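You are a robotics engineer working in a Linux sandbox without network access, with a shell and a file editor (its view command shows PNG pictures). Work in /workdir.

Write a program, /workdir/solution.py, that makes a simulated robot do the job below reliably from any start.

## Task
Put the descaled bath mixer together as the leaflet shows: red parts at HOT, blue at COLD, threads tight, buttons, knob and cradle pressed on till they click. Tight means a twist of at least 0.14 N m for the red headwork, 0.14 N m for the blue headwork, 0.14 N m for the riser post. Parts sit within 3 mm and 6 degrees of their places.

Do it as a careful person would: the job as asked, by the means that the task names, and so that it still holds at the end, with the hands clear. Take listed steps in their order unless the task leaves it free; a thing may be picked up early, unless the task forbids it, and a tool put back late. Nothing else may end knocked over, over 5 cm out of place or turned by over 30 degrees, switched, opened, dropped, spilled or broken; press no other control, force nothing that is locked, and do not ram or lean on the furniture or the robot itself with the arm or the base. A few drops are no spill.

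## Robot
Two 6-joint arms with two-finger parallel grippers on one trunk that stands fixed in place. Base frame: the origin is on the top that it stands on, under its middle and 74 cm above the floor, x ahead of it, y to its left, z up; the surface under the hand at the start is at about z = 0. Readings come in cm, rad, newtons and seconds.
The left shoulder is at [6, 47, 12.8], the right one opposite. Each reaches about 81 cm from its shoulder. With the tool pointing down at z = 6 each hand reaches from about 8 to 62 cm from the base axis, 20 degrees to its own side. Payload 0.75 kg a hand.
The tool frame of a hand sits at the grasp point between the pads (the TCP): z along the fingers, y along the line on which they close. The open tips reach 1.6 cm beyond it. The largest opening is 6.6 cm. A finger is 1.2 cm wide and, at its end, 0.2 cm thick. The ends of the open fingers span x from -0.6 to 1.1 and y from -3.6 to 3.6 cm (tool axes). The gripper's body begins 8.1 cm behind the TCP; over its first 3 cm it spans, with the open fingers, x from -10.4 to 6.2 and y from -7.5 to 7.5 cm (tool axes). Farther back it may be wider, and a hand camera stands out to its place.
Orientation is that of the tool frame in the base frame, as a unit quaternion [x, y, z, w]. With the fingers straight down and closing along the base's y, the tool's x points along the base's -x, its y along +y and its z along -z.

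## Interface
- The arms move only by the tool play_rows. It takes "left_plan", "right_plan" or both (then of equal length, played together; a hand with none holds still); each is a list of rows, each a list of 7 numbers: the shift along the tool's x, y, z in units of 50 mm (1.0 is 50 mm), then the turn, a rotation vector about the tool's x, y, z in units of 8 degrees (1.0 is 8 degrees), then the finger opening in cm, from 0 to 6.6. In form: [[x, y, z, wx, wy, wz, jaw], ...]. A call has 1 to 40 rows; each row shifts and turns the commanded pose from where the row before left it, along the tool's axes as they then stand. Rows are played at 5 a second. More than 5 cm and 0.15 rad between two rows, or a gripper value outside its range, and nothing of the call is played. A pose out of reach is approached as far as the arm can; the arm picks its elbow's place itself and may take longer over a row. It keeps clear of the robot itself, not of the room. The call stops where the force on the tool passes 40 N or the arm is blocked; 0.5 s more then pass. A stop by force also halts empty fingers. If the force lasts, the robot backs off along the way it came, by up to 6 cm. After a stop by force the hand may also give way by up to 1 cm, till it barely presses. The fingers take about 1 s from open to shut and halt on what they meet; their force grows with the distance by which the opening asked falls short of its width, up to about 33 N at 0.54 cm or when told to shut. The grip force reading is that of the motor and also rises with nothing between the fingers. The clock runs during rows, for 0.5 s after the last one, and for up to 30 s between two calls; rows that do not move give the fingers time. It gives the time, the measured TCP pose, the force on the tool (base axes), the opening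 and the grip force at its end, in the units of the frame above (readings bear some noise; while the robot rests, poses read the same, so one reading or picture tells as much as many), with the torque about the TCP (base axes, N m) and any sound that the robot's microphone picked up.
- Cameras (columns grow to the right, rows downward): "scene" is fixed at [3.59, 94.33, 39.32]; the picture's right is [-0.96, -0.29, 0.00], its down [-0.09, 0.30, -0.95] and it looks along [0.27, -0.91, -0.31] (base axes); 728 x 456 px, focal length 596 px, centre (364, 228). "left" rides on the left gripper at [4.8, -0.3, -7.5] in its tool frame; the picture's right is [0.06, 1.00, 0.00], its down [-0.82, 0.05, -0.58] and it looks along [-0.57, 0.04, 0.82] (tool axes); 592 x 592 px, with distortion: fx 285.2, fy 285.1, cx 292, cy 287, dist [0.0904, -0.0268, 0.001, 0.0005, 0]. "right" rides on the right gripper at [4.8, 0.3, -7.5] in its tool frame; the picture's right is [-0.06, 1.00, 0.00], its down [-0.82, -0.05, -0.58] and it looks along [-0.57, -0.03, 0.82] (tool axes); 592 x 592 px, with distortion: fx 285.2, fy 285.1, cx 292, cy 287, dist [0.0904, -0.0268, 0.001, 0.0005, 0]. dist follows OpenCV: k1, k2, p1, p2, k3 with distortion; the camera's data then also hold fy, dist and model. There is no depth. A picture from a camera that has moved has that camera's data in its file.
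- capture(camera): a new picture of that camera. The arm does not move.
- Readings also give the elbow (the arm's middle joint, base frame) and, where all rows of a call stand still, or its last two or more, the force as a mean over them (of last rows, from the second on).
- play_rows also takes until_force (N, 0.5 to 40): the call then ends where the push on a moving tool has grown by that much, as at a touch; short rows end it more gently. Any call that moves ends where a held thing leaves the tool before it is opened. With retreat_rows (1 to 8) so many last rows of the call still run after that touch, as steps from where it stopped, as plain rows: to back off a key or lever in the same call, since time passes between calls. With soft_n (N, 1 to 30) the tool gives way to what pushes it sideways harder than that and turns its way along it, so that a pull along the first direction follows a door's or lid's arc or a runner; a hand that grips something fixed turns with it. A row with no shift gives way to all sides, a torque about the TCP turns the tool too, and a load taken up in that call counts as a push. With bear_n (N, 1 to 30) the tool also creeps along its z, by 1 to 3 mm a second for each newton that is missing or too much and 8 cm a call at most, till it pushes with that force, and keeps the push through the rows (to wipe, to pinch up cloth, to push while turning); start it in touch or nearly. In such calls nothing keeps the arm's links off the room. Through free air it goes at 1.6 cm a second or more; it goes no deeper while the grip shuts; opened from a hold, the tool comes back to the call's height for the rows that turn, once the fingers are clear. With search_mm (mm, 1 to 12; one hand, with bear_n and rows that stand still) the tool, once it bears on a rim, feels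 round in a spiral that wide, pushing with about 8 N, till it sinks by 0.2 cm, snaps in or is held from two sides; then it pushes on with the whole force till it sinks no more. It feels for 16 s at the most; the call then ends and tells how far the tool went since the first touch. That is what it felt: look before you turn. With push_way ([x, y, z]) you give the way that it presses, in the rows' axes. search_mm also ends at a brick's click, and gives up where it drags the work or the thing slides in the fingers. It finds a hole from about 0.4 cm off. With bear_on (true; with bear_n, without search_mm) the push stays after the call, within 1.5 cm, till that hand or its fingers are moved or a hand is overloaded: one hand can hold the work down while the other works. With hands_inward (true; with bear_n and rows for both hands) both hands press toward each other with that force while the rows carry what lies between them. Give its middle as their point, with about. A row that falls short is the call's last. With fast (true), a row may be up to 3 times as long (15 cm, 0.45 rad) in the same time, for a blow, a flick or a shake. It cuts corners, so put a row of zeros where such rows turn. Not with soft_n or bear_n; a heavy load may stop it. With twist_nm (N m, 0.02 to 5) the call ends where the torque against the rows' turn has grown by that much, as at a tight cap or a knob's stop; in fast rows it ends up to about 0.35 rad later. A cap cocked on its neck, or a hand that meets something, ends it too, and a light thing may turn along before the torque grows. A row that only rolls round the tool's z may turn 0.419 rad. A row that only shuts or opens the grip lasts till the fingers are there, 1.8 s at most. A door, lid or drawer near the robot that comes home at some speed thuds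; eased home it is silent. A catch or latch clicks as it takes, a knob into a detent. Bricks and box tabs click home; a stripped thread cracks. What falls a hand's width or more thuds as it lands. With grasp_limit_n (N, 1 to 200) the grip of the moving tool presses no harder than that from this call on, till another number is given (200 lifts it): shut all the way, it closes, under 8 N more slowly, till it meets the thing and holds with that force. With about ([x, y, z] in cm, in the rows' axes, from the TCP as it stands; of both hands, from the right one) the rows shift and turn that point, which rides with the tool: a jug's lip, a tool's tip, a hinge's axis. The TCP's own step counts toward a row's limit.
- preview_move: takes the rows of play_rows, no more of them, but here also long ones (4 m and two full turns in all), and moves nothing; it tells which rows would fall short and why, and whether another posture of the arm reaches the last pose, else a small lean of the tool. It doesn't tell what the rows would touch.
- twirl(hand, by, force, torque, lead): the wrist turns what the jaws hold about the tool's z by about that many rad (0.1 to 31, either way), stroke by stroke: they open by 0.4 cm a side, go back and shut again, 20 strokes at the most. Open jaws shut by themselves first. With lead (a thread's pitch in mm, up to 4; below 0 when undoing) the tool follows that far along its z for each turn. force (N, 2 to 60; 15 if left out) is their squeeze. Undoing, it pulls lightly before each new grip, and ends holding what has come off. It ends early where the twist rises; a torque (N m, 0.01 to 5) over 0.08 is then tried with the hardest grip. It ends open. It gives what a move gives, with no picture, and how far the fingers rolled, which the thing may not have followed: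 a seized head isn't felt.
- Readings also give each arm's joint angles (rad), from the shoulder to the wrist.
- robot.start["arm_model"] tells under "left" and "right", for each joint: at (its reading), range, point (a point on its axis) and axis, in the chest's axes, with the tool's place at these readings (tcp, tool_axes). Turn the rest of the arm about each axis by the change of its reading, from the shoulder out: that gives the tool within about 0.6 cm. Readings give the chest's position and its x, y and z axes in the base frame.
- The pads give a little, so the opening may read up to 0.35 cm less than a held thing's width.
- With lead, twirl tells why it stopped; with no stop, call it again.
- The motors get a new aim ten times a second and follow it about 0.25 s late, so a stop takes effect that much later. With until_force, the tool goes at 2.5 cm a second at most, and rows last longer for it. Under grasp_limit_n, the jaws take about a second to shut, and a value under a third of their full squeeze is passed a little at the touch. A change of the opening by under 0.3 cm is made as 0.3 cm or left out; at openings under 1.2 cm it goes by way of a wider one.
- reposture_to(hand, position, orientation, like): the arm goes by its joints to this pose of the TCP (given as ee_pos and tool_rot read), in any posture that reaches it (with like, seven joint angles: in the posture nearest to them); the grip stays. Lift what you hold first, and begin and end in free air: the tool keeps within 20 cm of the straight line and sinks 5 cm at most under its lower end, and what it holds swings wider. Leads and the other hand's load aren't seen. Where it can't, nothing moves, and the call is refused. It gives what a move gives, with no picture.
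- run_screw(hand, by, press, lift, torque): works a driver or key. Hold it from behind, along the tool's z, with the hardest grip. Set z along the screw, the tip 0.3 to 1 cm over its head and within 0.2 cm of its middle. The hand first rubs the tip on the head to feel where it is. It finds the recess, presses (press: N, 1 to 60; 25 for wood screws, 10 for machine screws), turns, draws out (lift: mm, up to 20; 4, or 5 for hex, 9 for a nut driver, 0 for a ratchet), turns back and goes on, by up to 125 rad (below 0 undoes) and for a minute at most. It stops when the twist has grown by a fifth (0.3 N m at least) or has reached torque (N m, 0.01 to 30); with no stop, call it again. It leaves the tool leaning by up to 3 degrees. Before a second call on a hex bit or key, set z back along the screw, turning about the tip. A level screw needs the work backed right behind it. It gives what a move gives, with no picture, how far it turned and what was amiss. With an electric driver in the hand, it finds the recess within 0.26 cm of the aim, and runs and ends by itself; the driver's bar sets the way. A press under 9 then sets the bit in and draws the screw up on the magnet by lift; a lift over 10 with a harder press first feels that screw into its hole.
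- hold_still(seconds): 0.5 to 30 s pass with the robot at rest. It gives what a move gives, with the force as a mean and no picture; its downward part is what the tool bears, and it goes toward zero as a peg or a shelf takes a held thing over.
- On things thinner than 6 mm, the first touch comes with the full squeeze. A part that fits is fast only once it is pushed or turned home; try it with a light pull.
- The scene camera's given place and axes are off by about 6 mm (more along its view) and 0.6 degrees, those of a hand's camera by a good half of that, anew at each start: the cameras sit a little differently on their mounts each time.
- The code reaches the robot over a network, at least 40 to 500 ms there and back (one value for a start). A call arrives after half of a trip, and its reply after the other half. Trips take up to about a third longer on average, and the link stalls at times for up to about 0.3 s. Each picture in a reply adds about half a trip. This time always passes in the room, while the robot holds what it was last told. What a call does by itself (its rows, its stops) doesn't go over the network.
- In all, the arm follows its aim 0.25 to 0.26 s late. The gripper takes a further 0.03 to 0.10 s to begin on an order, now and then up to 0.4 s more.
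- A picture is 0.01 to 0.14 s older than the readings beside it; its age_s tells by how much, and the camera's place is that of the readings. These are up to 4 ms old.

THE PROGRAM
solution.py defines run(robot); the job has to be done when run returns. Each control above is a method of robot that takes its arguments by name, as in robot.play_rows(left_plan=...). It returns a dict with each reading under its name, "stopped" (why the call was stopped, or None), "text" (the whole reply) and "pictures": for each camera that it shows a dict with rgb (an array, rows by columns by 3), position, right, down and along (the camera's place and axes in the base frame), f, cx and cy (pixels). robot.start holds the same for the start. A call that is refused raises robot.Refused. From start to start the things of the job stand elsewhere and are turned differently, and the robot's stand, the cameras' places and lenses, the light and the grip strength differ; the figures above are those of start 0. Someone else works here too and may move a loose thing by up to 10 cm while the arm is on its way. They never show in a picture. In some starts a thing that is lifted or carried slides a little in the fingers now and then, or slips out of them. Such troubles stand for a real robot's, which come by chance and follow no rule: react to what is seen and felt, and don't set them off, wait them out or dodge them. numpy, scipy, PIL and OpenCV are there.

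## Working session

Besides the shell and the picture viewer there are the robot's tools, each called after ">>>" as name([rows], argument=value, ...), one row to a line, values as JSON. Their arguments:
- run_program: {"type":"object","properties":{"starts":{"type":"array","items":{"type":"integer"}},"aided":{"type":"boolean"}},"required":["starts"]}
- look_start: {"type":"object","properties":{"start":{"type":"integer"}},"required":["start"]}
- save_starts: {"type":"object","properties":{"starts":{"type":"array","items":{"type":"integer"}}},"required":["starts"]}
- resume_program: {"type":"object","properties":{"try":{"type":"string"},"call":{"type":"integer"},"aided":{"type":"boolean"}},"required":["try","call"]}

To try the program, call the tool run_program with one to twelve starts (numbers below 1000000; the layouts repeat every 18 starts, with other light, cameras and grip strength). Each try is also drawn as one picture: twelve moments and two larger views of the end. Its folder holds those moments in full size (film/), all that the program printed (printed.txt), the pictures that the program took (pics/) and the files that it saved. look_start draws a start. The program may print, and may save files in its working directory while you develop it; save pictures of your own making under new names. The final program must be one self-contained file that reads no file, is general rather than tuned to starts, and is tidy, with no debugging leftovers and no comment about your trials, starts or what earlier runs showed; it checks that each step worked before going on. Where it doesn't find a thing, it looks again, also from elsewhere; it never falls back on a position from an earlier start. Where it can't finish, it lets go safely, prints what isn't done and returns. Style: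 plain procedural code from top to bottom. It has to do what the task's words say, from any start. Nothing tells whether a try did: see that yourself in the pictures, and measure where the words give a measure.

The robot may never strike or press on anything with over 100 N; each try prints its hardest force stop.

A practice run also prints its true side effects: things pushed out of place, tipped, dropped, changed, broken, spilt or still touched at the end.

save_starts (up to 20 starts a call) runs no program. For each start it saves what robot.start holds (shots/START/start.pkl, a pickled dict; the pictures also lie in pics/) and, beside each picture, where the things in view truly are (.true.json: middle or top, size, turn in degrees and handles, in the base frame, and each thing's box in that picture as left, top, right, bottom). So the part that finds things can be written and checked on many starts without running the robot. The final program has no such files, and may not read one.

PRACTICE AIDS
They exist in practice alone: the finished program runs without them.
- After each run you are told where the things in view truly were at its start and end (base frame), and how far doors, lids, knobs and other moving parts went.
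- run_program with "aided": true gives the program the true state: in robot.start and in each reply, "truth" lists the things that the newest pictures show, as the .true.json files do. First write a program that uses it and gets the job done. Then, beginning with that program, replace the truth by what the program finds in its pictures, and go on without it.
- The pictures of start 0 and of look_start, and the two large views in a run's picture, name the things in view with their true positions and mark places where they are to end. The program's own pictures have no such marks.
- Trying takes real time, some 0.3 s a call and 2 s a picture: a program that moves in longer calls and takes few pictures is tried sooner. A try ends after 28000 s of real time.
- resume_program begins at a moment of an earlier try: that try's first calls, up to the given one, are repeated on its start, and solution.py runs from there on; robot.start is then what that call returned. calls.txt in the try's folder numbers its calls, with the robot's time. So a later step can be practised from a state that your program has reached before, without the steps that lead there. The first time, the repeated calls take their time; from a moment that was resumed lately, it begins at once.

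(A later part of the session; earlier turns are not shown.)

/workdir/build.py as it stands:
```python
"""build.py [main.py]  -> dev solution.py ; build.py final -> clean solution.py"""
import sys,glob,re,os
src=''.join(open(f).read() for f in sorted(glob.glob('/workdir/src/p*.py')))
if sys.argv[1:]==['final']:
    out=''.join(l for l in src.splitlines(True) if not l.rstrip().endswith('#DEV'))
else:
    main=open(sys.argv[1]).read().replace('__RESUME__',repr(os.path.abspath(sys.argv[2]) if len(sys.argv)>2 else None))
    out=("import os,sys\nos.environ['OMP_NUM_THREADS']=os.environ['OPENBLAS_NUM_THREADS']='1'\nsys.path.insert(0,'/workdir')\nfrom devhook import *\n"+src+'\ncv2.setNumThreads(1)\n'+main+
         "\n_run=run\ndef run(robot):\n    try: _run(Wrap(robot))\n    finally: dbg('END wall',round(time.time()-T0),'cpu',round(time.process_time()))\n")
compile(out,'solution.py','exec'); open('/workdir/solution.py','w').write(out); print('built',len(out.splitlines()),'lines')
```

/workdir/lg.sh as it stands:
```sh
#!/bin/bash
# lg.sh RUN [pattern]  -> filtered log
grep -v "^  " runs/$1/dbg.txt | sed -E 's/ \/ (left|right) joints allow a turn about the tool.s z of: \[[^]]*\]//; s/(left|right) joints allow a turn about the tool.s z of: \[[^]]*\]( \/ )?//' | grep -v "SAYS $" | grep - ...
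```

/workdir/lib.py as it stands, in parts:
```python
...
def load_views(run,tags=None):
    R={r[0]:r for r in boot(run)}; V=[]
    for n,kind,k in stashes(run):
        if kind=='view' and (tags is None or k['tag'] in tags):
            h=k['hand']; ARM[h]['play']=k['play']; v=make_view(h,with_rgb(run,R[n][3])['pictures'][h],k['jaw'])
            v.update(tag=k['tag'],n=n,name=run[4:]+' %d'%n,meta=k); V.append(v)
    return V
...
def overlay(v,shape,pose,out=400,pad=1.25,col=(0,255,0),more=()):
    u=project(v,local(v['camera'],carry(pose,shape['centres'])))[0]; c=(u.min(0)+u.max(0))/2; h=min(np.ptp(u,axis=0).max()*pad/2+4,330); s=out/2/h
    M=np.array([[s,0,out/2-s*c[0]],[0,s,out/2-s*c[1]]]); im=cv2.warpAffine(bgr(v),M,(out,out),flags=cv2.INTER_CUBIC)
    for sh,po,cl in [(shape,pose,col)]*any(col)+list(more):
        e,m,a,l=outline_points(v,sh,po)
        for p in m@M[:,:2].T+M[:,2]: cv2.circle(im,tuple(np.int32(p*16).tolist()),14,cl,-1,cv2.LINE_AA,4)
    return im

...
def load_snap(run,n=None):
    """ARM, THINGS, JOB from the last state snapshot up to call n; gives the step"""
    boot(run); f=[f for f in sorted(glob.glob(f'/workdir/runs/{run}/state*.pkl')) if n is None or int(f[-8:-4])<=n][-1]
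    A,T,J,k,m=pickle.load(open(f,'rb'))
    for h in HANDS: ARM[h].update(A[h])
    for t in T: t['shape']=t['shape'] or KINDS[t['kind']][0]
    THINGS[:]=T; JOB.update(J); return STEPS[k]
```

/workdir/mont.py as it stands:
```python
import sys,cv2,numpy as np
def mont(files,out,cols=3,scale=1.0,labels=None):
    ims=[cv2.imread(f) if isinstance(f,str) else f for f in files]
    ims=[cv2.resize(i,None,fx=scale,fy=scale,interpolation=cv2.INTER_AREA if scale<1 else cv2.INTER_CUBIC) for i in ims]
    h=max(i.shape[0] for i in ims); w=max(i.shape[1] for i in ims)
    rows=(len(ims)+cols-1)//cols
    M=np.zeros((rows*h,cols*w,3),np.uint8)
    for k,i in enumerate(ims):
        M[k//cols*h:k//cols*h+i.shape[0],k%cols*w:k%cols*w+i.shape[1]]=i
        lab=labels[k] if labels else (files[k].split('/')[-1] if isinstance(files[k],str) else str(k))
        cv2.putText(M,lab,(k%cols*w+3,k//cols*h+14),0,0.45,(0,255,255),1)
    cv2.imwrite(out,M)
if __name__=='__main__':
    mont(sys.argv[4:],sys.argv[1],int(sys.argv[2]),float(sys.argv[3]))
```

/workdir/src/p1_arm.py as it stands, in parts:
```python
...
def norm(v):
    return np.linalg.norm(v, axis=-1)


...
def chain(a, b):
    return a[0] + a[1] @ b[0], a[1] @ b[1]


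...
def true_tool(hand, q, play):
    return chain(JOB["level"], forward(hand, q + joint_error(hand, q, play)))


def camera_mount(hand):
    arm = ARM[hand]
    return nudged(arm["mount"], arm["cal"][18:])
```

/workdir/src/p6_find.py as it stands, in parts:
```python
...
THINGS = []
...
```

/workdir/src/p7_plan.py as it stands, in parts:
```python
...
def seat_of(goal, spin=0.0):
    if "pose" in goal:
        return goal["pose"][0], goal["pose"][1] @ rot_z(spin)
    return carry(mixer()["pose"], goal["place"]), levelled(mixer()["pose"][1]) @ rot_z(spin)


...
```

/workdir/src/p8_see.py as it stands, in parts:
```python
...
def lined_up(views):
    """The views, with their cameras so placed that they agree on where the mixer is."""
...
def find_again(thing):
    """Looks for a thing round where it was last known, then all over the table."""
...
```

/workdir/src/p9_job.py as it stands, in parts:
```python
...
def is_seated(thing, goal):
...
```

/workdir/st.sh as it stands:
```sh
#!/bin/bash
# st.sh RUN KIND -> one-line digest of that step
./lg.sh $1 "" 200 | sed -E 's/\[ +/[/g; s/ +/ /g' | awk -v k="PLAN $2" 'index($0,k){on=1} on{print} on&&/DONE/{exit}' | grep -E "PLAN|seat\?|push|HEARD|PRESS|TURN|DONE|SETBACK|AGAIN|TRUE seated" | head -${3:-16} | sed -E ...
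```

```bash
cd /workdir && cat > t_ag.py <<'EOF'
"""t_ag.py RUN STATE END : replay find_again on recorded views"""
from lib import *
import lib
run,a,b,kind=sys.argv[1],int(sys.argv[2]),int(sys.argv[3]),sys.argv[4]
A=[v for v in load_views(run,['look']) if a<v['n']<=b]; g=load_snap(run,a)
for v in A: v['camera']=chain(true_tool(v['hand'],v['q'],v['play']),camera_mount(v['hand']))
lib.look_round=lambda s:A; lib.dbg=lambda *a,level=1: level==1 and print(*a); lib.show=lambda *a:0
t=min([t for t in THINGS if t['kind']==kind],key=lambda t:norm(t['pose'][0]-seat_of(g)[0])); t0=time.time(); find_again(t); print(time.time()-t0, is_seated(t,g))
ims=[overlay(v,t['shape'],t['pose'],300,2.2 if 'button' in kind else 1.1) for v in lined_up(A)]
cv2.imwrite('v/a.png',np.hstack(ims))
EOF
python3 t_ag.py 015_start112 412 420 "red button"
```

```text
mixer [-0.7  -0.34 -0.38  0.18  0.09 -0.01] 0.6067885699853175
mixer [ 0.48 -0.68  0.34 -0.26 -0.11  0.06] 0.606892933715516
mixer [ 0.2   1.05 -0.69  0.26  0.14  0.04] 0.6232040583429562
mixer [ 0.56  0.17 -0.21 -0.14 -0.1   0.08] 0.5986707142693409
AGAIN red button 4 [-0.12  0.23  0.05] [0.73 1.   4.  ]
FOUND red button [33.51 11.77 14.67] 23.789403982350034 0.7344290986529547
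seat? [-0.17 -0.03  0.47] [23.79  0.  ]
1.8715147972106934 False
mixer [-1.17 -0.53  0.66  0.11  0.02 -0.19] 0.6097366691745515
mixer [ 0.4  -0.69  0.24 -0.23 -0.05  0.07] 0.6061795234901373
mixer [ 0.22  1.06 -0.71  0.27  0.14  0.04] 0.6228771145744441
mixer [ 0.53  0.15 -0.16 -0.17 -0.09  0.07] 0.6022491881131727
```

View /workdir/v/a.png

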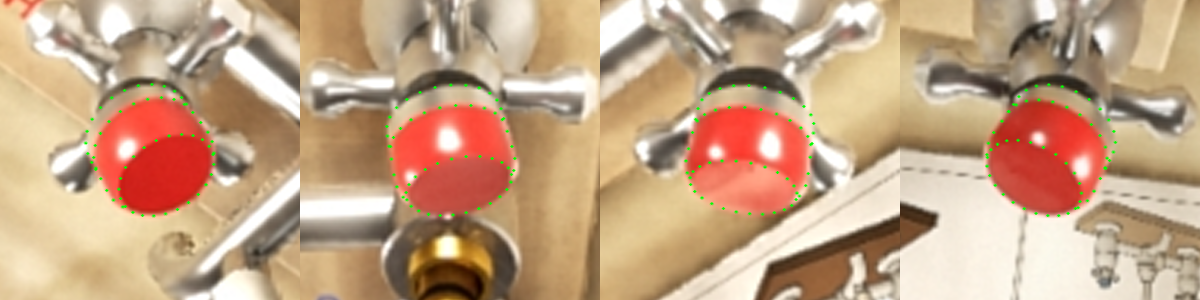

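```bash
cd /workdir && python3 build.py m_dev.py && cp -r src old/src_016 && python3 -m pyflakes solution.py 2>/dev/null | grep -v "may be undefined" | head; rm -rf runs/012_*/pics runs/013_*/pics runs/014_*/pics runs/015_*/pics; df -h . | tail -1
```

```text
built 2363 lines
/dev/vda        252G   23G   59G  29% /
```

>>> run_program(starts=[120,121,122,123,124,125,129,130,131,133,134,135], aided=true)

```text
start 120: the program ran to its end; ended at 1383 s after 666 calls; force stops 0; side effects: none; picture: runs/016_start120/film.png
truly, at the start (base frame, cm): bath mixer body middle [30.2, -4.0, 4.6], turned -173.0 degrees; washer jumper middle [37.1, 22.4, 2.3], turned -34.0 degrees; bell shroud middle [41.8, 17.0, 2.1], turned 96.0 degrees; washer jumper middle [26.0, 25.5, 2.3], turned 88.0 degrees; bell shroud middle [31.3, 24.0, 2.4], turned -82.0 degrees; diverter piston middle [32.9, 34.5, 2.4], turned 112.0 degrees; cross handle middle [27.9, -18.3, 1.0], turned -53.0 degrees; cross handle middle [32.3, -35.7, 1.8], turned -81.0 degrees; shower handset middle [46.0, -32.4, 3.4], turned -81.0 degrees; red headwork middle [48.8, 29.3, 1.3], turned -95.0 degrees; red index button middle [21.0, 22.8, 1.5], turned 44.0 degrees; blue headwork middle [42.9, 25.4, 1.0], turned 22.0 degrees; blue index button middle [21.6, 11.6, 0.7], turned -64.0 degrees; diverter knob middle [29.8, 18.0, 1.9], turned -82.0 degrees; riser post middle [38.3, -30.3, 2.1], turned -143.0 degrees; handset cradle middle [39.4, -38.5, 3.1], turned -81.0 degrees
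truly, at the end (base frame, cm): bath mixer body middle [30.3, -4.1, 4.6], turned -173.0 degrees; bell shroud middle [21.7, -7.4, 10.1], turned 87.0 degrees; bell shroud middle [39.5, -5.4, 10.1], turned 12.0 degrees; cross handle middle [39.5, -5.4, 12.6], turned -83.0 degrees; cross handle middle [21.7, -7.5, 12.6], turned -83.0 degrees; shower handset middle [32.0, -6.3, 19.8], turned -173.0 degrees; red index button middle [39.5, -5.3, 14.3], turned -150.0 degrees; blue index button middle [21.7, -7.5, 14.3], turned -85.0 degrees; diverter knob middle [29.9, -0.9, 9.3], turned -90.0 degrees; riser post middle [30.6, -6.4, 13.6], turned -85.0 degrees; handset cradle middle [30.6, -6.4, 20.0], turned -173.0 degrees; shower parts board middle [38.2, -33.2, 2.2], turned -81.0 degrees; valve parts board middle [30.5, 25.4, 1.0], turned -82.0 degrees; orange towel middle [53.7, 43.2, 2.5], its own corners [[52.9, 51.2, 0.5], [44.2, 40.0, 1.5], [63.3, 39.5, 0.3], [49.5, 48.7, 5.4]], 24% lying open

start 121: the program ran to its end; ended at 1843 s after 810 calls; force stops 0; side effects: none; picture: runs/016_start121/film.png
truly, at the start (base frame, cm): bath mixer body middle [33.3, 4.0, 4.6], turned -76.0 degrees; washer jumper middle [37.0, 38.3, 1.7], turned 6.0 degrees; bell shroud middle [34.4, 24.1, 2.4], turned -130.0 degrees; washer jumper middle [24.6, 35.4, 2.3], turned -157.0 degrees; bell shroud middle [27.4, 29.8, 2.4], turned -76.0 degrees; diverter piston middle [35.9, 33.1, 2.4], turned -125.0 degrees; cross handle middle [32.6, -20.6, 1.8], turned -80.0 degrees; cross handle middle [34.0, -29.0, 1.8], turned -80.0 degrees; shower handset middle [47.7, -25.7, 3.4], turned -80.0 degrees; red headwork middle [32.4, 38.3, 4.2], turned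 -76.0 degrees; red index button middle [15.7, 25.4, 0.7], turned 13.0 degrees; blue headwork middle [23.8, 43.2, 1.0], turned 103.0 degrees; blue index button middle [22.9, 18.6, 0.7], turned 78.0 degrees; diverter knob middle [26.5, 23.7, 1.9], turned -76.0 degrees; riser post middle [38.1, -10.3, 1.3], turned 115.0 degrees; handset cradle middle [41.1, -31.8, 3.1], turned -80.0 degrees
truly, at the end (base frame, cm): bath mixer body middle [33.2, 3.9, 4.6], turned -76.0 degrees; bell shroud middle [37.5, -4.2, 10.1], turned -39.0 degrees; bell shroud middle [33.3, 13.2, 10.1], turned -72.0 degrees; cross handle middle [33.3, 13.2, 12.6], turned 14.0 degrees; cross handle middle [37.6, -4.2, 12.6], turned 15.0 degrees; shower handset middle [35.0, 6.0, 19.8], turned -76.0 degrees; red index button middle [33.3, 13.2, 14.3], turned -73.0 degrees; blue index button middle [37.6, -4.3, 14.3], turned 100.0 degrees; diverter knob middle [30.0, 3.1, 9.3], turned -125.0 degrees; riser post middle [35.4, 4.5, 13.6], turned 16.0 degrees; handset cradle middle [35.4, 4.5, 20.0], turned -75.0 degrees; valve parts board middle [26.4, 31.7, 1.0], turned -76.0 degrees; orange towel middle [47.7, 51.2, 2.5], its own corners [[46.0, 59.1, 0.5], [38.6, 47.0, 1.5], [57.6, 48.5, 0.3], [42.9, 56.3, 5.4]], 24% lying open; shower parts board middle [40.0, -26.5, 2.2], turned -81.0 degrees

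start 122: the program ran to its end; ended at 1262 s after 677 calls; force stops 0; side effects: none; picture: runs/016_start122/film.png
truly, at the start (base frame, cm): bath mixer body middle [30.3, -5.4, 4.6], turned 9.0 degrees; washer jumper middle [17.1, 29.2, 2.3], turned -162.0 degrees; bell shroud middle [36.5, 20.6, 2.4], turned 23.0 degrees; washer jumper middle [26.3, 31.3, 2.3], turned 38.0 degrees; bell shroud middle [27.5, 25.1, 2.4], turned -79.0 degrees; diverter piston middle [23.7, 35.1, 2.4], turned -109.0 degrees; cross handle middle [28.7, -21.7, 1.8], turned 113.0 degrees; cross handle middle [29.6, -34.9, 1.8], turned 76.0 degrees; shower handset middle [44.4, -28.3, 3.4], turned -82.0 degrees; red headwork middle [33.0, 33.3, 4.2], turned -79.0 degrees; red index button middle [15.7, 19.2, 1.0], turned -89.0 degrees; blue headwork middle [35.1, 27.7, 2.1], turned -78.0 degrees; blue index button middle [17.7, 6.8, 0.7], turned -158.0 degrees; diverter knob middle [29.6, 19.7, 1.9], turned 144.0 degrees; riser post middle [36.1, -22.9, 6.2], turned -82.0 degrees; handset cradle middle [37.7, -34.3, 3.1], turned -82.0 degrees
truly, at the end (base frame, cm): bath mixer body middle [30.3, -5.7, 4.6], turned 6.0 degrees; bell shroud middle [21.1, -4.4, 10.1], turned 0.0 degrees; bell shroud middle [39.0, -2.4, 10.1], turned 109.0 degrees; cross handle middle [39.0, -2.4, 12.6], turned -172.0 degrees; cross handle middle [21.2, -4.3, 12.6], turned 96.0 degrees; shower handset middle [28.5, -3.5, 19.8], turned 6.0 degrees; red index button middle [21.1, -4.3, 14.3], turned 43.0 degrees; blue index button middle [39.0, -2.4, 14.3], turned -174.0 degrees; riser post middle [30.1, -3.4, 13.6], turned 178.0 degrees; valve parts board middle [26.6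, 26.5, 1.0], turned -79.0 degrees; shower parts board middle [36.7, -28.9, 2.2], turned -82.0 degrees; orange towel middle [48.8, 45.5, 2.5], its own corners [[47.6, 53.4, 0.5], [39.5, 41.8, 1.5], [58.6, 42.3, 0.3], [44.3, 50.8, 5.4]], 24% lying open

start 123: the program ran to its end; ended at 1625 s after 784 calls; force stops 0; side effects: none; picture: runs/016_start123/film.png
truly, at the start (base frame, cm): bath mixer body middle [35.6, -3.4, 4.6], turned -96.0 degrees; washer jumper middle [45.7, 17.9, 2.3], turned -20.0 degrees; bell shroud middle [49.3, 29.3, 2.4], turned -68.0 degrees; washer jumper middle [25.0, 27.4, 0.6], turned -97.0 degrees; bell shroud middle [39.0, 22.9, 2.4], turned -96.0 degrees; diverter piston middle [31.3, 31.6, 2.4], turned 108.0 degrees; cross handle middle [25.3, -21.1, 1.8], turned 151.0 degrees; cross handle middle [23.6, -38.4, 1.8], turned 170.0 degrees; shower handset middle [39.9, -34.6, 3.4], turned -96.0 degrees; red headwork middle [38.7, 36.8, 1.0], turned 88.0 degrees; red index button middle [29.7, 22.9, 1.5], turned 97.0 degrees; blue headwork middle [42.1, 27.6, 2.1], turned -78.0 degrees; blue index button middle [30.4, 18.2, 1.5], turned -96.0 degrees; diverter knob middle [39.2, 16.7, 1.9], turned 76.0 degrees; riser post middle [33.1, -27.3, 6.2], turned -96.0 degrees; handset cradle middle [31.9, -38.7, 3.1], turned -96.0 degrees
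truly, at the end (base frame, cm): bath mixer body middle [35.5, -3.5, 4.6], turned -96.0 degrees; bell shroud middle [38.8, 5.2, 10.1], turned -99.0 degrees; bell shroud middle [37.0, -12.7, 10.1], turned -49.0 degrees; diverter piston middle [37.8, -3.7, 8.8], turned 28.0 degrees; cross handle middle [38.7, 5.2, 12.6], turned -95.0 degrees; cross handle middle [36.9, -12.6, 12.6], turned -97.0 degrees; shower handset middle [38.0, -2.2, 19.8], turned -96.0 degrees; red index button middle [38.7, 5.3, 14.3], turned 15.0 degrees; blue index button middle [36.9, -12.7, 14.3], turned 14.0 degrees; diverter knob middle [32.3, -3.1, 9.3], turned 57.0 degrees; riser post middle [37.8, -3.7, 13.6], turned -124.0 degrees; handset cradle middle [37.8, -3.7, 20.0], turned -95.0 degrees; shower parts board middle [31.8, -33.3, 2.2], turned -97.0 degrees; valve parts board middle [38.6, 24.4, 1.0], turned -96.0 degrees; yellow t-shirt middle [53.5, -48.7, 3.1], its own corners (two of the hem, then the upper outer ends) [[50.2, -49.5, 0.9], [52.7, -50.5, 0.1], [58.4, -57.9, 0.1], [51.9, -38.5, 0.2]], the middle of its top edge [58.0, -47.5, 0.2], 22% lying open

start 124: the program ran to its end; ended at 1187 s after 661 calls; force stops 0; side effects: none; picture: runs/016_start124/film.png
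truly, at the start (base frame, cm): bath mixer body middle [32.4, -1.2, 4.6], turned -127.0 degrees; washer jumper middle [35.8, 33.2, 2.3], turned -166.0 degrees; bell shroud middle [29.3, 34.6, 2.4], turned -78.0 degrees; washer jumper middle [22.0, 30.0, 2.3], turned -78.0 degrees; bell shroud middle [30.7, 27.7, 2.4], turned -78.0 degrees; diverter piston middle [39.4, 39.6, 1.6], turned -178.0 degrees; cross handle middle [33.7, -22.2, 1.8], turned -78.0 degrees; cross handle middle [32.2, -31.3, 1.8], turned 177.0 degrees; shower handset middle [49.0, -26.8, 3.4], turned -78.0 degrees; red headwork middle [33.7, 39.7, 2.1], turned 150.0 degrees; red index button middle [23.0, 25.1, 1.5], turned -78.0 degrees; blue headwork middle [34.0, 22.5, 2.1], turned -170.0 degrees; blue index button middle [21.5, 16.1, 1.0], turned -25.0 degrees; diverter knob middle [29.5, 21.6, 1.9], turned -78.0 degrees; riser post middle [40.3, -21.9, 6.2], turned -78.0 degrees; handset cradle middle [42.6, -33.1, 3.1], turned -78.0 degrees
truly, at the end (base frame, cm): bath mixer body middle [32.2, -0.8, 4.6], turned -127.0 degrees; bell shroud middle [28.6, -9.3, 10.1], turned 27.0 degrees; bell shroud middle [39.5, 5.1, 10.1], turned -40.0 degrees; diverter piston middle [34.0, -2.1, 8.8], turned 156.0 degrees; cross handle middle [28.7, -9.3, 12.6], turned -127.0 degrees; cross handle middle [39.5, 5.0, 12.6], turned 143.0 degrees; shower handset middle [34.9, -0.9, 19.8], turned -126.0 degrees; red index button middle [39.5, 5.0, 14.3], turned -24.0 degrees; blue index button middle [28.6, -9.4, 14.3], turned 174.0 degrees; diverter knob middle [29.6, 1.2, 9.3], turned -93.0 degrees; riser post middle [34.1, -2.2, 13.6], turned -75.0 degrees; handset cradle middle [34.1, -2.2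, 20.0], turned -127.0 degrees; valve parts board middle [29.7, 29.0, 1.0], turned -78.0 degrees; shower parts board middle [41.2, -27.8, 2.2], turned -79.0 degrees; orange towel middle [51.8, 48.2, 2.5], its own corners [[50.5, 56.2, 0.5], [42.6, 44.4, 1.5], [61.7, 45.1, 0.3], [47.3, 53.5, 5.4]], 24% lying open

start 125: the program ran to its end; ended at 1299 s after 711 calls; force stops 0; side effects: none; picture: runs/016_start125/film.png
truly, at the start (base frame, cm): bath mixer body middle [38.0, 3.7, 4.6], turned -87.0 degrees; washer jumper middle [28.7, 38.3, 2.3], turned -87.0 degrees; bell shroud middle [34.8, 39.3, 2.4], turned 41.0 degrees; washer jumper middle [28.9, 33.8, 2.3], turned -87.0 degrees; bell shroud middle [34.5, 29.6, 2.4], turned -150.0 degrees; diverter piston middle [25.6, 43.6, 0.8], turned -178.0 degrees; cross handle middle [32.6, -21.1, 1.8], turned -89.0 degrees; cross handle middle [31.0, -30.8, 1.8], turned -88.0 degrees; shower handset middle [46.7, -28.5, 3.4], turned -89.0 degrees; red headwork middle [41.5, 41.3, 2.1], turned 152.0 degrees; red index button middle [29.2, 28.8, 1.5], turned -87.0 degrees; blue headwork middle [42.5, 23.3, 2.1], turned -149.0 degrees; blue index button middle [24.7, 21.8, 0.7], turned -59.0 degrees; diverter knob middle [34.2, 22.7, 1.9], turned 37.0 degrees; riser post middle [39.1, -22.0, 6.2], turned -89.0 degrees; handset cradle middle [39.3, -33.5, 3.1], turned -89.0 degrees
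truly, at the end (base frame, cm): bath mixer body middle [38.2, 4.4, 4.6], turned -89.0 degrees; bell shroud middle [40.8, -4.6, 10.1], turned 84.0 degrees; bell shroud middle [40.3, 13.4, 10.1], turned -170.0 degrees; cross handle middle [40.7, -4.6, 12.6], turned 0.0 degrees; cross handle middle [40.3, 13.4, 12.6], turned 93.0 degrees; shower handset middle [40.5, 5.9, 19.8], turned -89.0 degrees; red index button middle [40.3, 13.4, 14.3], turned -95.0 degrees; blue index button middle [40.7, -4.6, 14.3], turned 47.0 degrees; diverter knob middle [34.9, 4.3, 9.3], turned -101.0 degrees; riser post middle [40.5, 4.4, 13.6], turned 96.0 degrees; handset cradle middle [40.5, 4.4, 20.0], turned -88.0 degrees; valve parts board middle [36.6, 31.7, 1.0], turned -87.0 degrees; shower parts board middle [38.8, -28.1, 2.2], turned -90.0 degrees; orange towel middle [61.2, 47.3, 2.5], its own corners [[61.1, 55.4, 0.5], [51.5, 45.0, 1.5], [70.5, 42.8, 0.3], [57.5, 53.2, 5.4]], 24% lying open

start 129: the program ran to its end; ended at 1437 s after 609 calls; force stops 0; side effects: none; picture: runs/016_start129/film.png
truly, at the start (base frame, cm): bath mixer body middle [35.4, 1.7, 4.6], turned 105.0 degrees; washer jumper middle [12.2, 32.2, 1.7], turned 80.0 degrees; bell shroud middle [24.4, 35.1, 2.4], turned -75.0 degrees; washer jumper middle [28.1, 39.8, 2.3], turned 44.0 degrees; bell shroud middle [26.2, 28.3, 2.4], turned -75.0 degrees; diverter piston middle [32.4, 25.6, 2.4], turned -109.0 degrees; cross handle middle [32.5, -22.5, 1.8], turned -79.0 degrees; cross handle middle [34.1, -30.8, 1.8], turned -79.0 degrees; shower handset middle [47.7, -27.2, 3.4], turned -79.0 degrees; red headwork middle [17.9, 34.8, 2.1], turned -54.0 degrees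; red index button middle [16.0, 25.7, 1.5], turned 135.0 degrees; blue headwork middle [33.1, 33.7, 1.8], turned -36.0 degrees; blue index button middle [20.2, 3.0, 0.7], turned -40.0 degrees; diverter knob middle [25.4, 22.2, 1.9], turned -75.0 degrees; riser post middle [39.1, -22.2, 6.2], turned -79.0 degrees; handset cradle middle [41.3, -33.5, 3.1], turned -79.0 degrees
truly, at the end (base frame, cm): bath mixer body middle [35.1, 1.8, 4.6], turned 104.0 degrees; bell shroud middle [30.8, 9.9, 10.1], turned -104.0 degrees; bell shroud middle [35.1, -7.5, 10.1], turned -177.0 degrees; cross handle middle [30.8, 10.0, 12.6], turned -74.0 degrees; cross handle middle [35.1, -7.5, 12.6], turned 13.0 degrees; shower handset middle [33.2, 0.0, 19.8], turned 104.0 degrees; red index button middle [35.0, -7.5, 14.3], turned -24.0 degrees; blue index button middle [30.7, 10.0, 14.3], turned -32.0 degrees; diverter knob middle [38.3, 2.6, 9.3], turned -44.0 degrees; riser post middle [32.9, 1.3, 13.6], turned 92.0 degrees; handset cradle middle [32.9, 1.3, 20.0], turned -77.0 degrees; valve parts board middle [25.2, 29.6, 1.0], turned -75.0 degrees; orange towel middle [46.1, 50.0, 2.5], its own corners [[44.3, 57.9, 0.5], [37.1, 45.7, 1.5], [56.1, 47.5, 0.3], [41.3, 55.0, 5.4]], 24% lying open; shower parts board middle [39.9, -28.2, 2.2], turned -79.0 degrees

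start 130: the program ran to its end; ended at 1520 s after 678 calls; force stops 0; side effects: none; picture: runs/016_start130/film.png
truly, at the start (base frame, cm): bath mixer body middle [33.4, 2.5, 4.6], turned -76.0 degrees; washer jumper middle [16.0, 35.3, 2.3], turned 5.0 degrees; bell shroud middle [27.5, 35.8, 2.4], turned 133.0 degrees; washer jumper middle [16.3, 31.8, 2.3], turned 141.0 degrees; bell shroud middle [27.5, 28.3, 2.4], turned -76.0 degrees; diverter piston middle [32.2, 23.6, 2.4], turned -76.0 degrees; cross handle middle [30.8, -16.9, 1.8], turned 0.0 degrees; cross handle middle [36.0, -35.3, 1.8], turned 21.0 degrees; shower handset middle [48.2, -25.3, 3.4], turned -76.0 degrees; red headwork middle [34.7, 34.6, 2.1], turned -8.0 degrees; red index button middle [16.2, 24.3, 1.1], turned -92.0 degrees; blue headwork middle [35.6, 26.1, 2.1], turned -171.0 degrees; blue index button middle [17.5, 19.8, 1.1], turned 12.0 degrees; diverter knob middle [26.6, 22.2, 1.9], turned -76.0 degrees; riser post middle [39.3, -20.8, 6.2], turned -76.0 degrees; handset cradle middle [42.1, -31.9, 3.1], turned -76.0 degrees
truly, at the end (base frame, cm): bath mixer body middle [32.6, 3.1, 4.6], turned -77.0 degrees; bell shroud middle [33.0, 12.3, 10.1], turned 112.0 degrees; bell shroud middle [37.0, -5.2, 10.1], turned -9.0 degrees; cross handle middle [37.0, -5.1, 12.6], turned 13.0 degrees; cross handle middle [33.0, 12.4, 12.6], turned -166.0 degrees; shower handset middle [34.7, 4.8, 19.8], turned -78.0 degrees; red index button middle [32.9, 12.4, 14.3], turned -52.0 degrees; blue index button middle [36.9, -5.1, 14.3], turned 118.0 degrees; diverter knob middle [29.4, 2.4, 9.3], turned -121.0 degrees; riser post middle [34.9, 3.6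, 13.6], turned -30.0 degrees; handset cradle middle [34.9, 3.6, 20.0], turned -76.0 degrees; valve parts board middle [26.6, 29.6, 1.0], turned -76.0 degrees; orange towel middle [47.7, 49.8, 2.5], its own corners [[46.1, 57.7, 0.5], [38.7, 45.6, 1.5], [57.7, 47.1, 0.3], [43.0, 54.8, 5.4]], 24% lying open; shower parts board middle [40.4, -26.7, 2.2], turned -76.0 degrees

start 131: the program ran to its end; ended at 1315 s after 671 calls; force stops 1, the hardest at 40 N; side effects: none; picture: runs/016_start131/film.png
truly, at the start (base frame, cm): bath mixer body middle [33.0, 1.3, 4.6], turned -95.0 degrees; washer jumper middle [26.0, 37.7, 2.3], turned -26.0 degrees; bell shroud middle [34.9, 39.0, 2.4], turned -179.0 degrees; washer jumper middle [34.3, 33.3, 2.3], turned -47.0 degrees; bell shroud middle [35.7, 27.6, 2.4], turned -95.0 degrees; diverter piston middle [41.2, 19.9, 2.4], turned 96.0 degrees; cross handle middle [24.7, -21.1, 1.8], turned -95.0 degrees; cross handle middle [18.2, -33.5, 1.1], turned -65.0 degrees; shower handset middle [38.0, -29.8, 3.4], turned -95.0 degrees; red headwork middle [40.8, 37.3, 2.1], turned -23.0 degrees; red index button middle [22.8, 22.0, 0.7], turned 101.0 degrees; blue headwork middle [26.0, 31.3, 2.1], turned -142.0 degrees; blue index button middle [22.5, 12.7, 0.7], turned 72.0 degrees; diverter knob middle [32.9, 22.2, 1.9], turned -95.0 degrees; riser post middle [33.1, -16.2, 2.6], turned -41.0 degrees; handset cradle middle [30.2, -34.1, 3.1], turned -95.0 degrees
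truly, at the end (base frame, cm): bath mixer body middle [33.1, 1.4, 4.6], turned -94.0 degrees; bell shroud middle [34.7, -7.7, 10.1], turned -137.0 degrees; bell shroud middle [36.0, 10.2, 10.1], turned -112.0 degrees; cross handle middle [34.7, -7.7, 12.6], turned -95.0 degrees; cross handle middle [36.0, 10.3, 12.6], turned 88.0 degrees; shower handset middle [35.5, 2.7, 19.8], turned -94.0 degrees; red index button middle [36.0, 10.2, 14.3], turned 152.0 degrees; blue index button middle [34.7, -7.7, 14.3], turned 58.0 degrees; diverter knob middle [29.8, 1.7, 9.3], turned -117.0 degrees; riser post middle [35.4, 1.3, 13.6], turned -153.0 degrees; handset cradle middle [35.4, 1.3, 20.0], turned -94.0 degrees; shower parts board middle [30.3, -28.6, 2.2], turned -95.0 degrees; valve parts board middle [35.2, 29.2, 1.0], turned -95.0 degrees; yellow t-shirt middle [52.0, -43.5, 3.1], its own corners (two of the hem, then the upper outer ends) [[48.8, -44.4, 0.9], [51.3, -45.3, 0.1], [57.2, -52.6, 0.1], [50.1, -33.4, 0.2]], the middle of its top edge [56.6, -42.2, 0.2], 22% lying open

start 133: the program ran to its end; ended at 1382 s after 627 calls; force stops 0; side effects: none; picture: runs/016_start133/film.png
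truly, at the start (base frame, cm): bath mixer body middle [35.9, -2.9, 4.6], turned -82.0 degrees; washer jumper middle [33.0, 28.4, 2.3], turned -173.0 degrees; bell shroud middle [36.9, 36.8, 2.1], turned 97.0 degrees; washer jumper middle [21.6, 26.1, 2.3], turned -149.0 degrees; bell shroud middle [38.4, 30.1, 2.4], turned 131.0 degrees; diverter piston middle [18.2, 32.6, 0.8], turned 100.0 degrees; cross handle middle [34.0, -20.7, 1.4], turned -84.0 degrees; cross handle middle [33.2, -35.3, 1.8], turned -87.0 degrees; shower handset middle [47.2, -33.6, 3.4], turned -87.0 degrees; red headwork middle [41.3, 19.9, 2.1], turned 120.0 degrees; red index button middle [25.1, 21.4, 1.5], turned -82.0 degrees; blue headwork middle [25.8, 32.3, 2.1], turned 98.0 degrees; blue index button middle [21.5, 8.7, 0.7], turned -112.0 degrees; diverter knob middle [32.1, 19.7, 1.9], turned 26.0 degrees; riser post middle [30.2, -29.7, 1.8], turned -167.0 degrees; handset cradle middle [39.9, -38.9, 3.1], turned -87.0 degrees
truly, at the end (base frame, cm): bath mixer body middle [35.4, -2.7, 4.6], turned -80.0 degrees; bell shroud middle [39.3, -11.0, 10.1], turned -56.0 degrees; bell shroud middle [36.0, 6.5, 10.1], turned 89.0 degrees; diverter piston middle [37.6, -2.3, 8.8], turned 96.0 degrees; cross handle middle [39.2, -11.2, 12.6], turned -169.0 degrees; cross handle middle [36.0, 6.5, 12.6], turned 11.0 degrees; shower handset middle [37.4, -0.8, 19.8], turned -79.0 degrees; red index button middle [36.0, 6.6, 14.3], turned -82.0 degrees; blue headwork middle [39.3, -11.1, 11.1], turned 129.0 degrees; blue index button middle [39.3, -11.1, 14.3], turned -140.0 degrees; diverter knob middle [32.1, -3.3, 9.3], turned 5.0 degrees; riser post middle [37.6, -2.3, 13.6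], turned 156.0 degrees; handset cradle middle [37.6, -2.3, 20.0], turned -78.0 degrees; shower parts board middle [39.4, -33.4, 2.2], turned -87.0 degrees; valve parts board middle [32.2, 24.9, 1.0], turned -82.0 degrees

start 134: the program ran to its end; ended at 1488 s after 640 calls; force stops 0; side effects: none; picture: runs/016_start134/film.png
truly, at the start (base frame, cm): bath mixer body middle [27.7, 4.2, 4.6], turned -16.0 degrees; washer jumper middle [40.4, 42.4, 2.3], turned -74.0 degrees; bell shroud middle [26.9, 45.2, 2.0], turned -53.0 degrees; washer jumper middle [36.4, 36.5, 2.3], turned -147.0 degrees; bell shroud middle [34.0, 31.9, 2.4], turned -93.0 degrees; diverter piston middle [39.9, 28.8, 2.4], turned 132.0 degrees; cross handle middle [22.7, -15.3, 1.8], turned -100.0 degrees; cross handle middle [21.2, -23.6, 1.8], turned -100.0 degrees; shower handset middle [35.1, -25.2, 3.4], turned -100.0 degrees; red headwork middle [45.2, 39.9, 2.1], turned 33.0 degrees; red index button middle [27.4, 29.9, 1.5], turned -73.0 degrees; blue headwork middle [22.3, 35.3, 2.1], turned 175.0 degrees; blue index button middle [20.6, 27.3, 0.7], turned -73.0 degrees; diverter knob middle [31.2, 26.4, 1.9], turned -93.0 degrees; riser post middle [28.9, -17.4, 6.2], turned -100.0 degrees; handset cradle middle [26.8, -28.8, 3.1], turned -100.0 degrees
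truly, at the end (base frame, cm): bath mixer body middle [27.7, 4.8, 4.6], turned -13.0 degrees; bell shroud middle [37.0, 4.9, 10.1], turned 130.0 degrees; bell shroud middle [19.4, 9.0, 10.1], turned -145.0 degrees; cross handle middle [19.5, 9.0, 12.6], turned -13.0 degrees; cross handle middle [37.0, 5.1, 12.6], turned -13.0 degrees; shower handset middle [26.8, 7.4, 19.8], turned -13.0 degrees; blue index button middle [37.0, 5.0, 14.3], turned 116.0 degrees; diverter knob middle [27.0, 1.6, 9.3], turned -123.0 degrees; riser post middle [28.2, 7.0, 13.6], turned -112.0 degrees; handset cradle middle [28.2, 7.0, 20.0], turned -12.0 degrees; valve parts board middle [33.5, 33.5, 1.0], turned -93.0 degrees; shower parts board middle [27.8, -23.3, 2.2], turned -100.0 degrees; yellow t-shirt middle [51.8, -38.9, 3.1], its own corners (two of the hem, then the upper outer ends) [[48.5, -39.8, 0.9], [51.1, -40.6, 0.1], [57.1, -47.8, 0.1], [49.7, -28.8, 0.2]], the middle of its top edge [56.3, -37.5, 0.2], 22% lying open; orange towel middle [59.6, 46.3, 2.4], its own corners [[60.5, 54.3, 0.6], [49.8, 45.0, 1.5], [68.4, 40.7, 0.3], [56.7, 52.6, 5.3]], 24% lying open

start 135: the program ran to its end; ended at 1402 s after 675 calls; force stops 0; side effects: none; picture: runs/016_start135/film.png
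truly, at the start (base frame, cm): bath mixer body middle [30.3, 2.1, 4.6], turned -85.0 degrees; washer jumper middle [36.3, 31.6, 2.3], turned -98.0 degrees; bell shroud middle [17.4, 37.1, 2.4], turned -29.0 degrees; washer jumper middle [23.3, 37.1, 2.3], turned -65.0 degrees; bell shroud middle [25.8, 21.9, 2.4], turned -87.0 degrees; diverter piston middle [29.1, 30.0, 2.4], turned -69.0 degrees; cross handle middle [24.2, -21.5, 1.8], turned 13.0 degrees; cross handle middle [25.2, -30.1, 1.8], turned 2.0 degrees; shower handset middle [40.5, -27.7, 3.4], turned -85.0 degrees; red headwork middle [37.8, 37.6, 2.1], turned -18.0 degrees; red index button middle [20.5, 26.8, 1.5], turned -85.0 degrees; blue headwork middle [37.0, 24.2, 2.1], turned -166.0 degrees; blue index button middle [20.2, 21.7, 1.5], turned -31.0 degrees; diverter knob middle [31.8, 17.5, 1.0], turned -167.0 degrees; riser post middle [33.0, -16.6, 1.7], turned -33.0 degrees; handset cradle middle [33.5, -33.3, 3.1], turned -85.0 degrees
truly, at the end (base frame, cm): bath mixer body middle [30.2, 2.1, 4.6], turned -84.0 degrees; bell shroud middle [33.4, -6.7, 10.1], turned 165.0 degrees; bell shroud middle [31.7, 11.4, 10.1], turned -121.0 degrees; cross handle middle [31.6, 11.4, 12.6], turned 97.0 degrees; cross handle middle [33.4, -6.6, 12.6], turned 4.0 degrees; shower handset middle [32.4, 3.7, 19.8], turned -85.0 degrees; red index button middle [31.6, 11.3, 14.3], turned -87.0 degrees; blue index button middle [33.4, -6.6, 14.3], turned -127.0 degrees; diverter knob middle [27.0, 1.8, 9.3], turned 47.0 degrees; riser post middle [32.5, 2.4, 13.6], turned -156.0 degrees; handset cradle middle [32.5, 2.4, 20.0], turned -84.0 degrees; valve parts board middle [28.2, 30.0, 1.0],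 turned -84.0 degrees; shower parts board middle [32.7, -27.5, 2.2], turned -87.0 degrees; orange towel middle [51.7, 46.5, 2.5], its own corners [[51.3, 54.6, 0.5], [42.2, 43.8, 1.5], [61.2, 42.3, 0.3], [47.8, 52.3, 5.4]], 24% lying open; yellow t-shirt middle [56.7, -38.9, 3.1], its own corners (two of the hem, then the upper outer ends) [[53.6, -40.3, 0.9], [56.2, -40.7, 0.1], [63.3, -46.9, 0.1], [53.1, -29.2, 0.2]], the middle of its top edge [60.9, -36.8, 0.2], 22% lying open
```

```bash
cd /workdir; for r in runs/016_*; do r=${r#runs/}; echo "== $r"; ./lg.sh $r "SETBACK|REPLAN|stopped|END|TURN" 150 | grep -v "torque against" ; cat runs/$r/printed.txt | head -3; done; for r in runs/016_*; do r=${r#runs/}; echo -n "${r#016_start}: "; ./st.sh $r handset 14; done
```

```text
== 016_start120
[219 529s] stopped stopped in row 36 (right hand): the torque grew by the amount asked; the commanded pose is now the measured one
[297 712s] stopped stopped in row 31 (right hand): the torque grew by the amount asked; the commanded pose is now the measured one
[548 1168s] stopped stopped in row 23 (right hand): the torque grew by the amount asked; the commanded pose is now the measured one
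[557 1180s] stopped stopped in row 2 (right hand): the torque grew by the amount asked; the commanded pose is now the measured one
[666 1383s] END wall 3613 cpu 211
== 016_start121
[198 485s] stopped stopped in row 35 (left hand): the torque grew by the amount asked; the commanded pose is now the measured one
[293 701s] stopped stopped in row 40 (right hand): the torque grew by the amount asked; the commanded pose is now the measured one
[461 1034s] SETBACK the part has tipped in the fingers
[462 1037s] REPLAN 0.0916 True
[482 1062s] SETBACK the part has tipped in the fingers
[483 1065s] REPLAN 1.95 False
[521 1169s] SETBACK the part has tipped in the fingers
[522 1172s] REPLAN 0.303 True
[641 1469s] stopped stopped in row 35 (left hand): the torque grew by the amount asked; the commanded pose is now the measured one
[650 1484s] stopped stopped in row 3 (left hand): the torque grew by the amount asked; the commanded pose is now the measured one
[810 1843s] END wall 4629 cpu 257
== 016_start122
[200 435s] stopped stopped in row 35 (left hand): the torque grew by the amount asked; the commanded pose is now the measured one
[220 462s] stopped stopped in row 5 (left hand): the held thing left the tool; the commanded pose is now the measured one
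[220 462s] SETBACK stopped in row 5 (left hand): the held thing left the tool; the commanded pose is now the measured one
[283 583s] stopped stopped in row 29 (right hand): the torque grew by the amount asked; the commanded pose is now the measured one
[310 625s] stopped stopped in row 11 (right hand): the torque grew by the amount asked; the commanded pose is now the measured one
[491 923s] SETBACK the part has moved in the fingers
[491 923s] REPLAN 0.503 True
[534 1009s] stopped stopped in row 38 (right hand): the torque grew by the amount asked; the commanded pose is now the measured one
[543 1021s] stopped stopped in row 2 (right hand): the torque grew by the amount asked; the commanded pose is now the measured one
[677 1262s] END wall 3219 cpu 171
== 016_start123
[215 506s] stopped stopped in row 4 (left hand): the torque grew by the amount asked; the commanded pose is now the measured one
[277 629s] stopped stopped in row 34 (right hand): the torque grew by the amount asked; the commanded pose is now the measured one
[295 651s] stopped stopped in row 5 (right hand): the torque grew by the amount asked; the commanded pose is now the measured one
[446 926s] SETBACK a pose is out of reach
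[447 929s] REPLAN 0.349 True
[456 940s] SETBACK the part has tipped in the fingers
[457 943s] REPLAN 1.69 False
[618 1326s] SETBACK the part has moved in the fingers
[618 1326s] REPLAN 1.41 False
[620 1333s] SETBACK the part has moved in the fingers
[620 1333s] REPLAN 1.88 False
[687 1467s] stopped stopped in row 39 (right hand): the torque grew by the amount asked; the commanded pose is now the measured one
[695 1478s] stopped stopped in row 2 (right hand): the torque grew by the amount asked; the commanded pose is now the measured one
[784 1624s] END wall 4132 cpu 401
== 016_start124
[188 404s] stopped stopped in row 17 (left hand): the torque grew by the amount asked; the commanded pose is now the measured one
[203 430s] stopped stopped in row 5 (left hand): the torque grew by the amount asked; the commanded pose is now the measured one
[288 574s] stopped stopped in row 17 (right hand): the torque grew by the amount asked; the commanded pose is now the measured one
[313 602s] stopped stopped in row 15 (right hand): the torque grew by the amount asked; the commanded pose is now the measured one
[579 1054s] stopped stopped in row 32 (right hand): the torque grew by the amount asked; the commanded pose is now the measured one
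[588 1065s] stopped stopped in row 2 (right hand): the torque grew by the amount asked; the commanded pose is now the measured one
[661 1187s] END wall 3137 cpu 152
== 016_start125
[127 296s] SETBACK the jumper is not where it was
[210 464s] stopped stopped in row 33 (left hand): the torque grew by the amount asked; the commanded pose is now the measured one
[307 619s] stopped stopped in row 38 (right hand): the torque grew by the amount asked; the commanded pose is now the measured one
[581 1075s] stopped stopped in row 33 (left hand): the torque grew by the amount asked; the commanded pose is now the measured one
[602 1100s] stopped stopped in row 3 (left hand): the torque grew by the amount asked; the commanded pose is now the measured one
[611 1110s] stopped stopped in row 3 (left hand): the torque grew by the amount asked; the commanded pose is now the measured one
[711 1299s] END wall 3232 cpu 153
== 016_start129
[200 528s] stopped stopped in row 34 (right hand): the torque grew by the amount asked; the commanded pose is now the measured one
[269 679s] stopped stopped in row 40 (left hand): the torque grew by the amount asked; the commanded pose is now the measured one
[525 1252s] stopped stopped in row 40 (left hand): the torque grew by the amount asked; the commanded pose is now the measured one
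[534 1267s] stopped stopped in row 3 (left hand): the torque grew by the amount asked; the commanded pose is now the measured one
[609 1437s] END wall 3567 cpu 152
== 016_start130
[194 508s] stopped stopped in row 40 (left hand): the torque grew by the amount asked; the commanded pose is now the measured one
[276 683s] stopped stopped in row 33 (right hand): the torque grew by the amount asked; the commanded pose is now the measured one
[295 718s] SETBACK the shroud is not where it was
[482 1082s] SETBACK the part has tipped in the fingers
[483 1086s] REPLAN 0.457 True
[573 1282s] stopped stopped in row 20 (left hand): the torque grew by the amount asked; the commanded pose is now the measured one
[582 1298s] stopped stopped in row 3 (left hand): the torque grew by the amount asked; the commanded pose is now the measured one
[678 1520s] END wall 3869 cpu 171
== 016_start131
[79 212s] SETBACK the piston is not where it was
[159 358s] stopped stopped in row 2 (left hand): the force on the tool passed its limit at 40 N (the readings are from after the stop); the commanded 
[159 358s] SETBACK stopped in row 2 (left hand): the force on the tool passed its limit at 40 N (the readings are from after the stop); the commanded 
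[160 360s] REPLAN 0.94 True
[206 451s] stopped stopped in row 5 (left hand): the torque grew by the amount asked; the commanded pose is now the measured one
[268 572s] stopped stopped in row 39 (right hand): the torque grew by the amount asked; the commanded pose is now the measured one
[398 816s] SETBACK there is no way to take the handle
[457 932s] SETBACK the part has moved in the fingers
[457 932s] REPLAN 0.385 True
[564 1139s] stopped stopped in row 3 (left hand): the torque grew by the amount asked; the commanded pose is now the measured one
[572 1148s] stopped stopped in row 3 (left hand): the torque grew by the amount asked; the commanded pose is now the measured one
[592 1171s] stopped stopped in row 3 (left hand): the torque grew by the amount asked; the commanded pose is now the measured one
[671 1315s] END wall 3493 cpu 161
== 016_start133
[122 320s] SETBACK the jumper is not where it was
[212 517s] stopped stopped in row 30 (left hand): the torque grew by the amount asked; the commanded pose is now the measured one
[282 670s] stopped stopped in row 38 (right hand): the torque grew by the amount asked; the commanded pose is now the measured one
[368 852s] SETBACK the handle is not where it was
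[536 1208s] stopped stopped in row 40 (right hand): the torque grew by the amount asked; the commanded pose is now the measured one
[544 1220s] stopped stopped in row 3 (right hand): the torque grew by the amount asked; the commanded pose is now the measured one
[627 1382s] END wall 3437 cpu 148
== 016_start134
[201 525s] stopped stopped in row 31 (left hand): the torque grew by the amount asked; the commanded pose is now the measured one
[222 563s] stopped stopped in row 9 (left hand): the held thing left the tool; the commanded pose is now the measured one
[222 563s] SETBACK stopped in row 9 (left hand): the held thing left the tool; the commanded pose is now the measured one
[291 719s] stopped stopped in row 8 (left hand): the torque grew by the amount asked; the commanded pose is now the measured one
[517 1212s] stopped stopped in row 35 (left hand): the torque grew by the amount asked; the commanded pose is now the measured one
[526 1228s] stopped stopped in row 3 (left hand): the torque grew by the amount asked; the commanded pose is now the measured one
[640 1488s] END wall 3777 cpu 147
== 016_start135
[103 261s] SETBACK the jumper is not where it was
[197 461s] stopped stopped in row 40 (left hand): the torque grew by the amount asked; the commanded pose is now the measured one
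[264 600s] stopped stopped in row 31 (right hand): the torque grew by the amount asked; the commanded pose is now the measured one
[567 1180s] stopped stopped in row 5 (left hand): the torque grew by the amount asked; the commanded pose is now the measured one
[576 1193s] stopped stopped in row 2 (left hand): the torque grew by the amount asked; the commanded pose is now the measured one
[637 1305s] stopped stopped in row 5 (right hand): the held thing left the tool; the commanded pose is now the measured one
[637 1305s] SETBACK stopped in row 5 (right hand): the held thing left the tool; the commanded pose is now the measured one
[675 1402s] END wall 3439 cpu 168
120: direct (0, 0, 90) T(8,0) AGAIN seat[7.98 0.4 ] direct (0, 0, -80) T(0,0) AGAIN seat[0.52 -0.19] DONE 17 None 
121: direct (0, 0, 60) T(4,0) AGAIN seat[4.1 0.06] direct (0, 0, -110) T(9,1) AGAIN seat[8.92 0.69] direct (0, 0, 100) T(4,0) AGAIN seat[4.23 0.2 ] DONE 17 None 
122: direct (0, 0, 100) T(7,0) AGAIN seat[7.37 0.1 ] direct (0, 0, -110) T(6,1) AGAIN seat[6. 0.58] direct (0, 0.35, -70) T(2,0) AGAIN seat[1.89 -0.22] DONE 17 None 
123: direct (0, 0, -70) T(1,0) AGAIN seat[0.69 0.08] DONE 17 None 
124: direct (0, 0, 70) T(1,1) AGAIN seat[0.9 0.55] DONE 17 None 
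125: direct (0, 0.35, 60) T(1,0) AGAIN seat[1.43 0.01] DONE 17 None 
129: direct (0, 0, -110) T(4,0) AGAIN seat[3.37 0.11] DONE 17 None 
130: direct (0, 0, 60) T(1,-1) AGAIN seat[1.07 -0.38] DONE 17 None 
131: direct (0, 0, 60) T(0,0) AGAIN seat[0.48 0.07] DONE 17 None 
133: direct (0, 0, -70) T(3,1) AGAIN seat[2.71 0.54] DONE 17 None 
134: direct (0, 0.35, 100) T(1,0) AGAIN seat[1.31 -0.6 ] DONE 17 None 
135: direct (0, 0, 60) SETBACK stopped in row 5 (right hand): the held thing left the tool; the commanded pose is now the measured one AGAIN direct (0, 0, -70) T(1,-1) AGAIN seat[0.26 -0.69] DONE 17 None 
```

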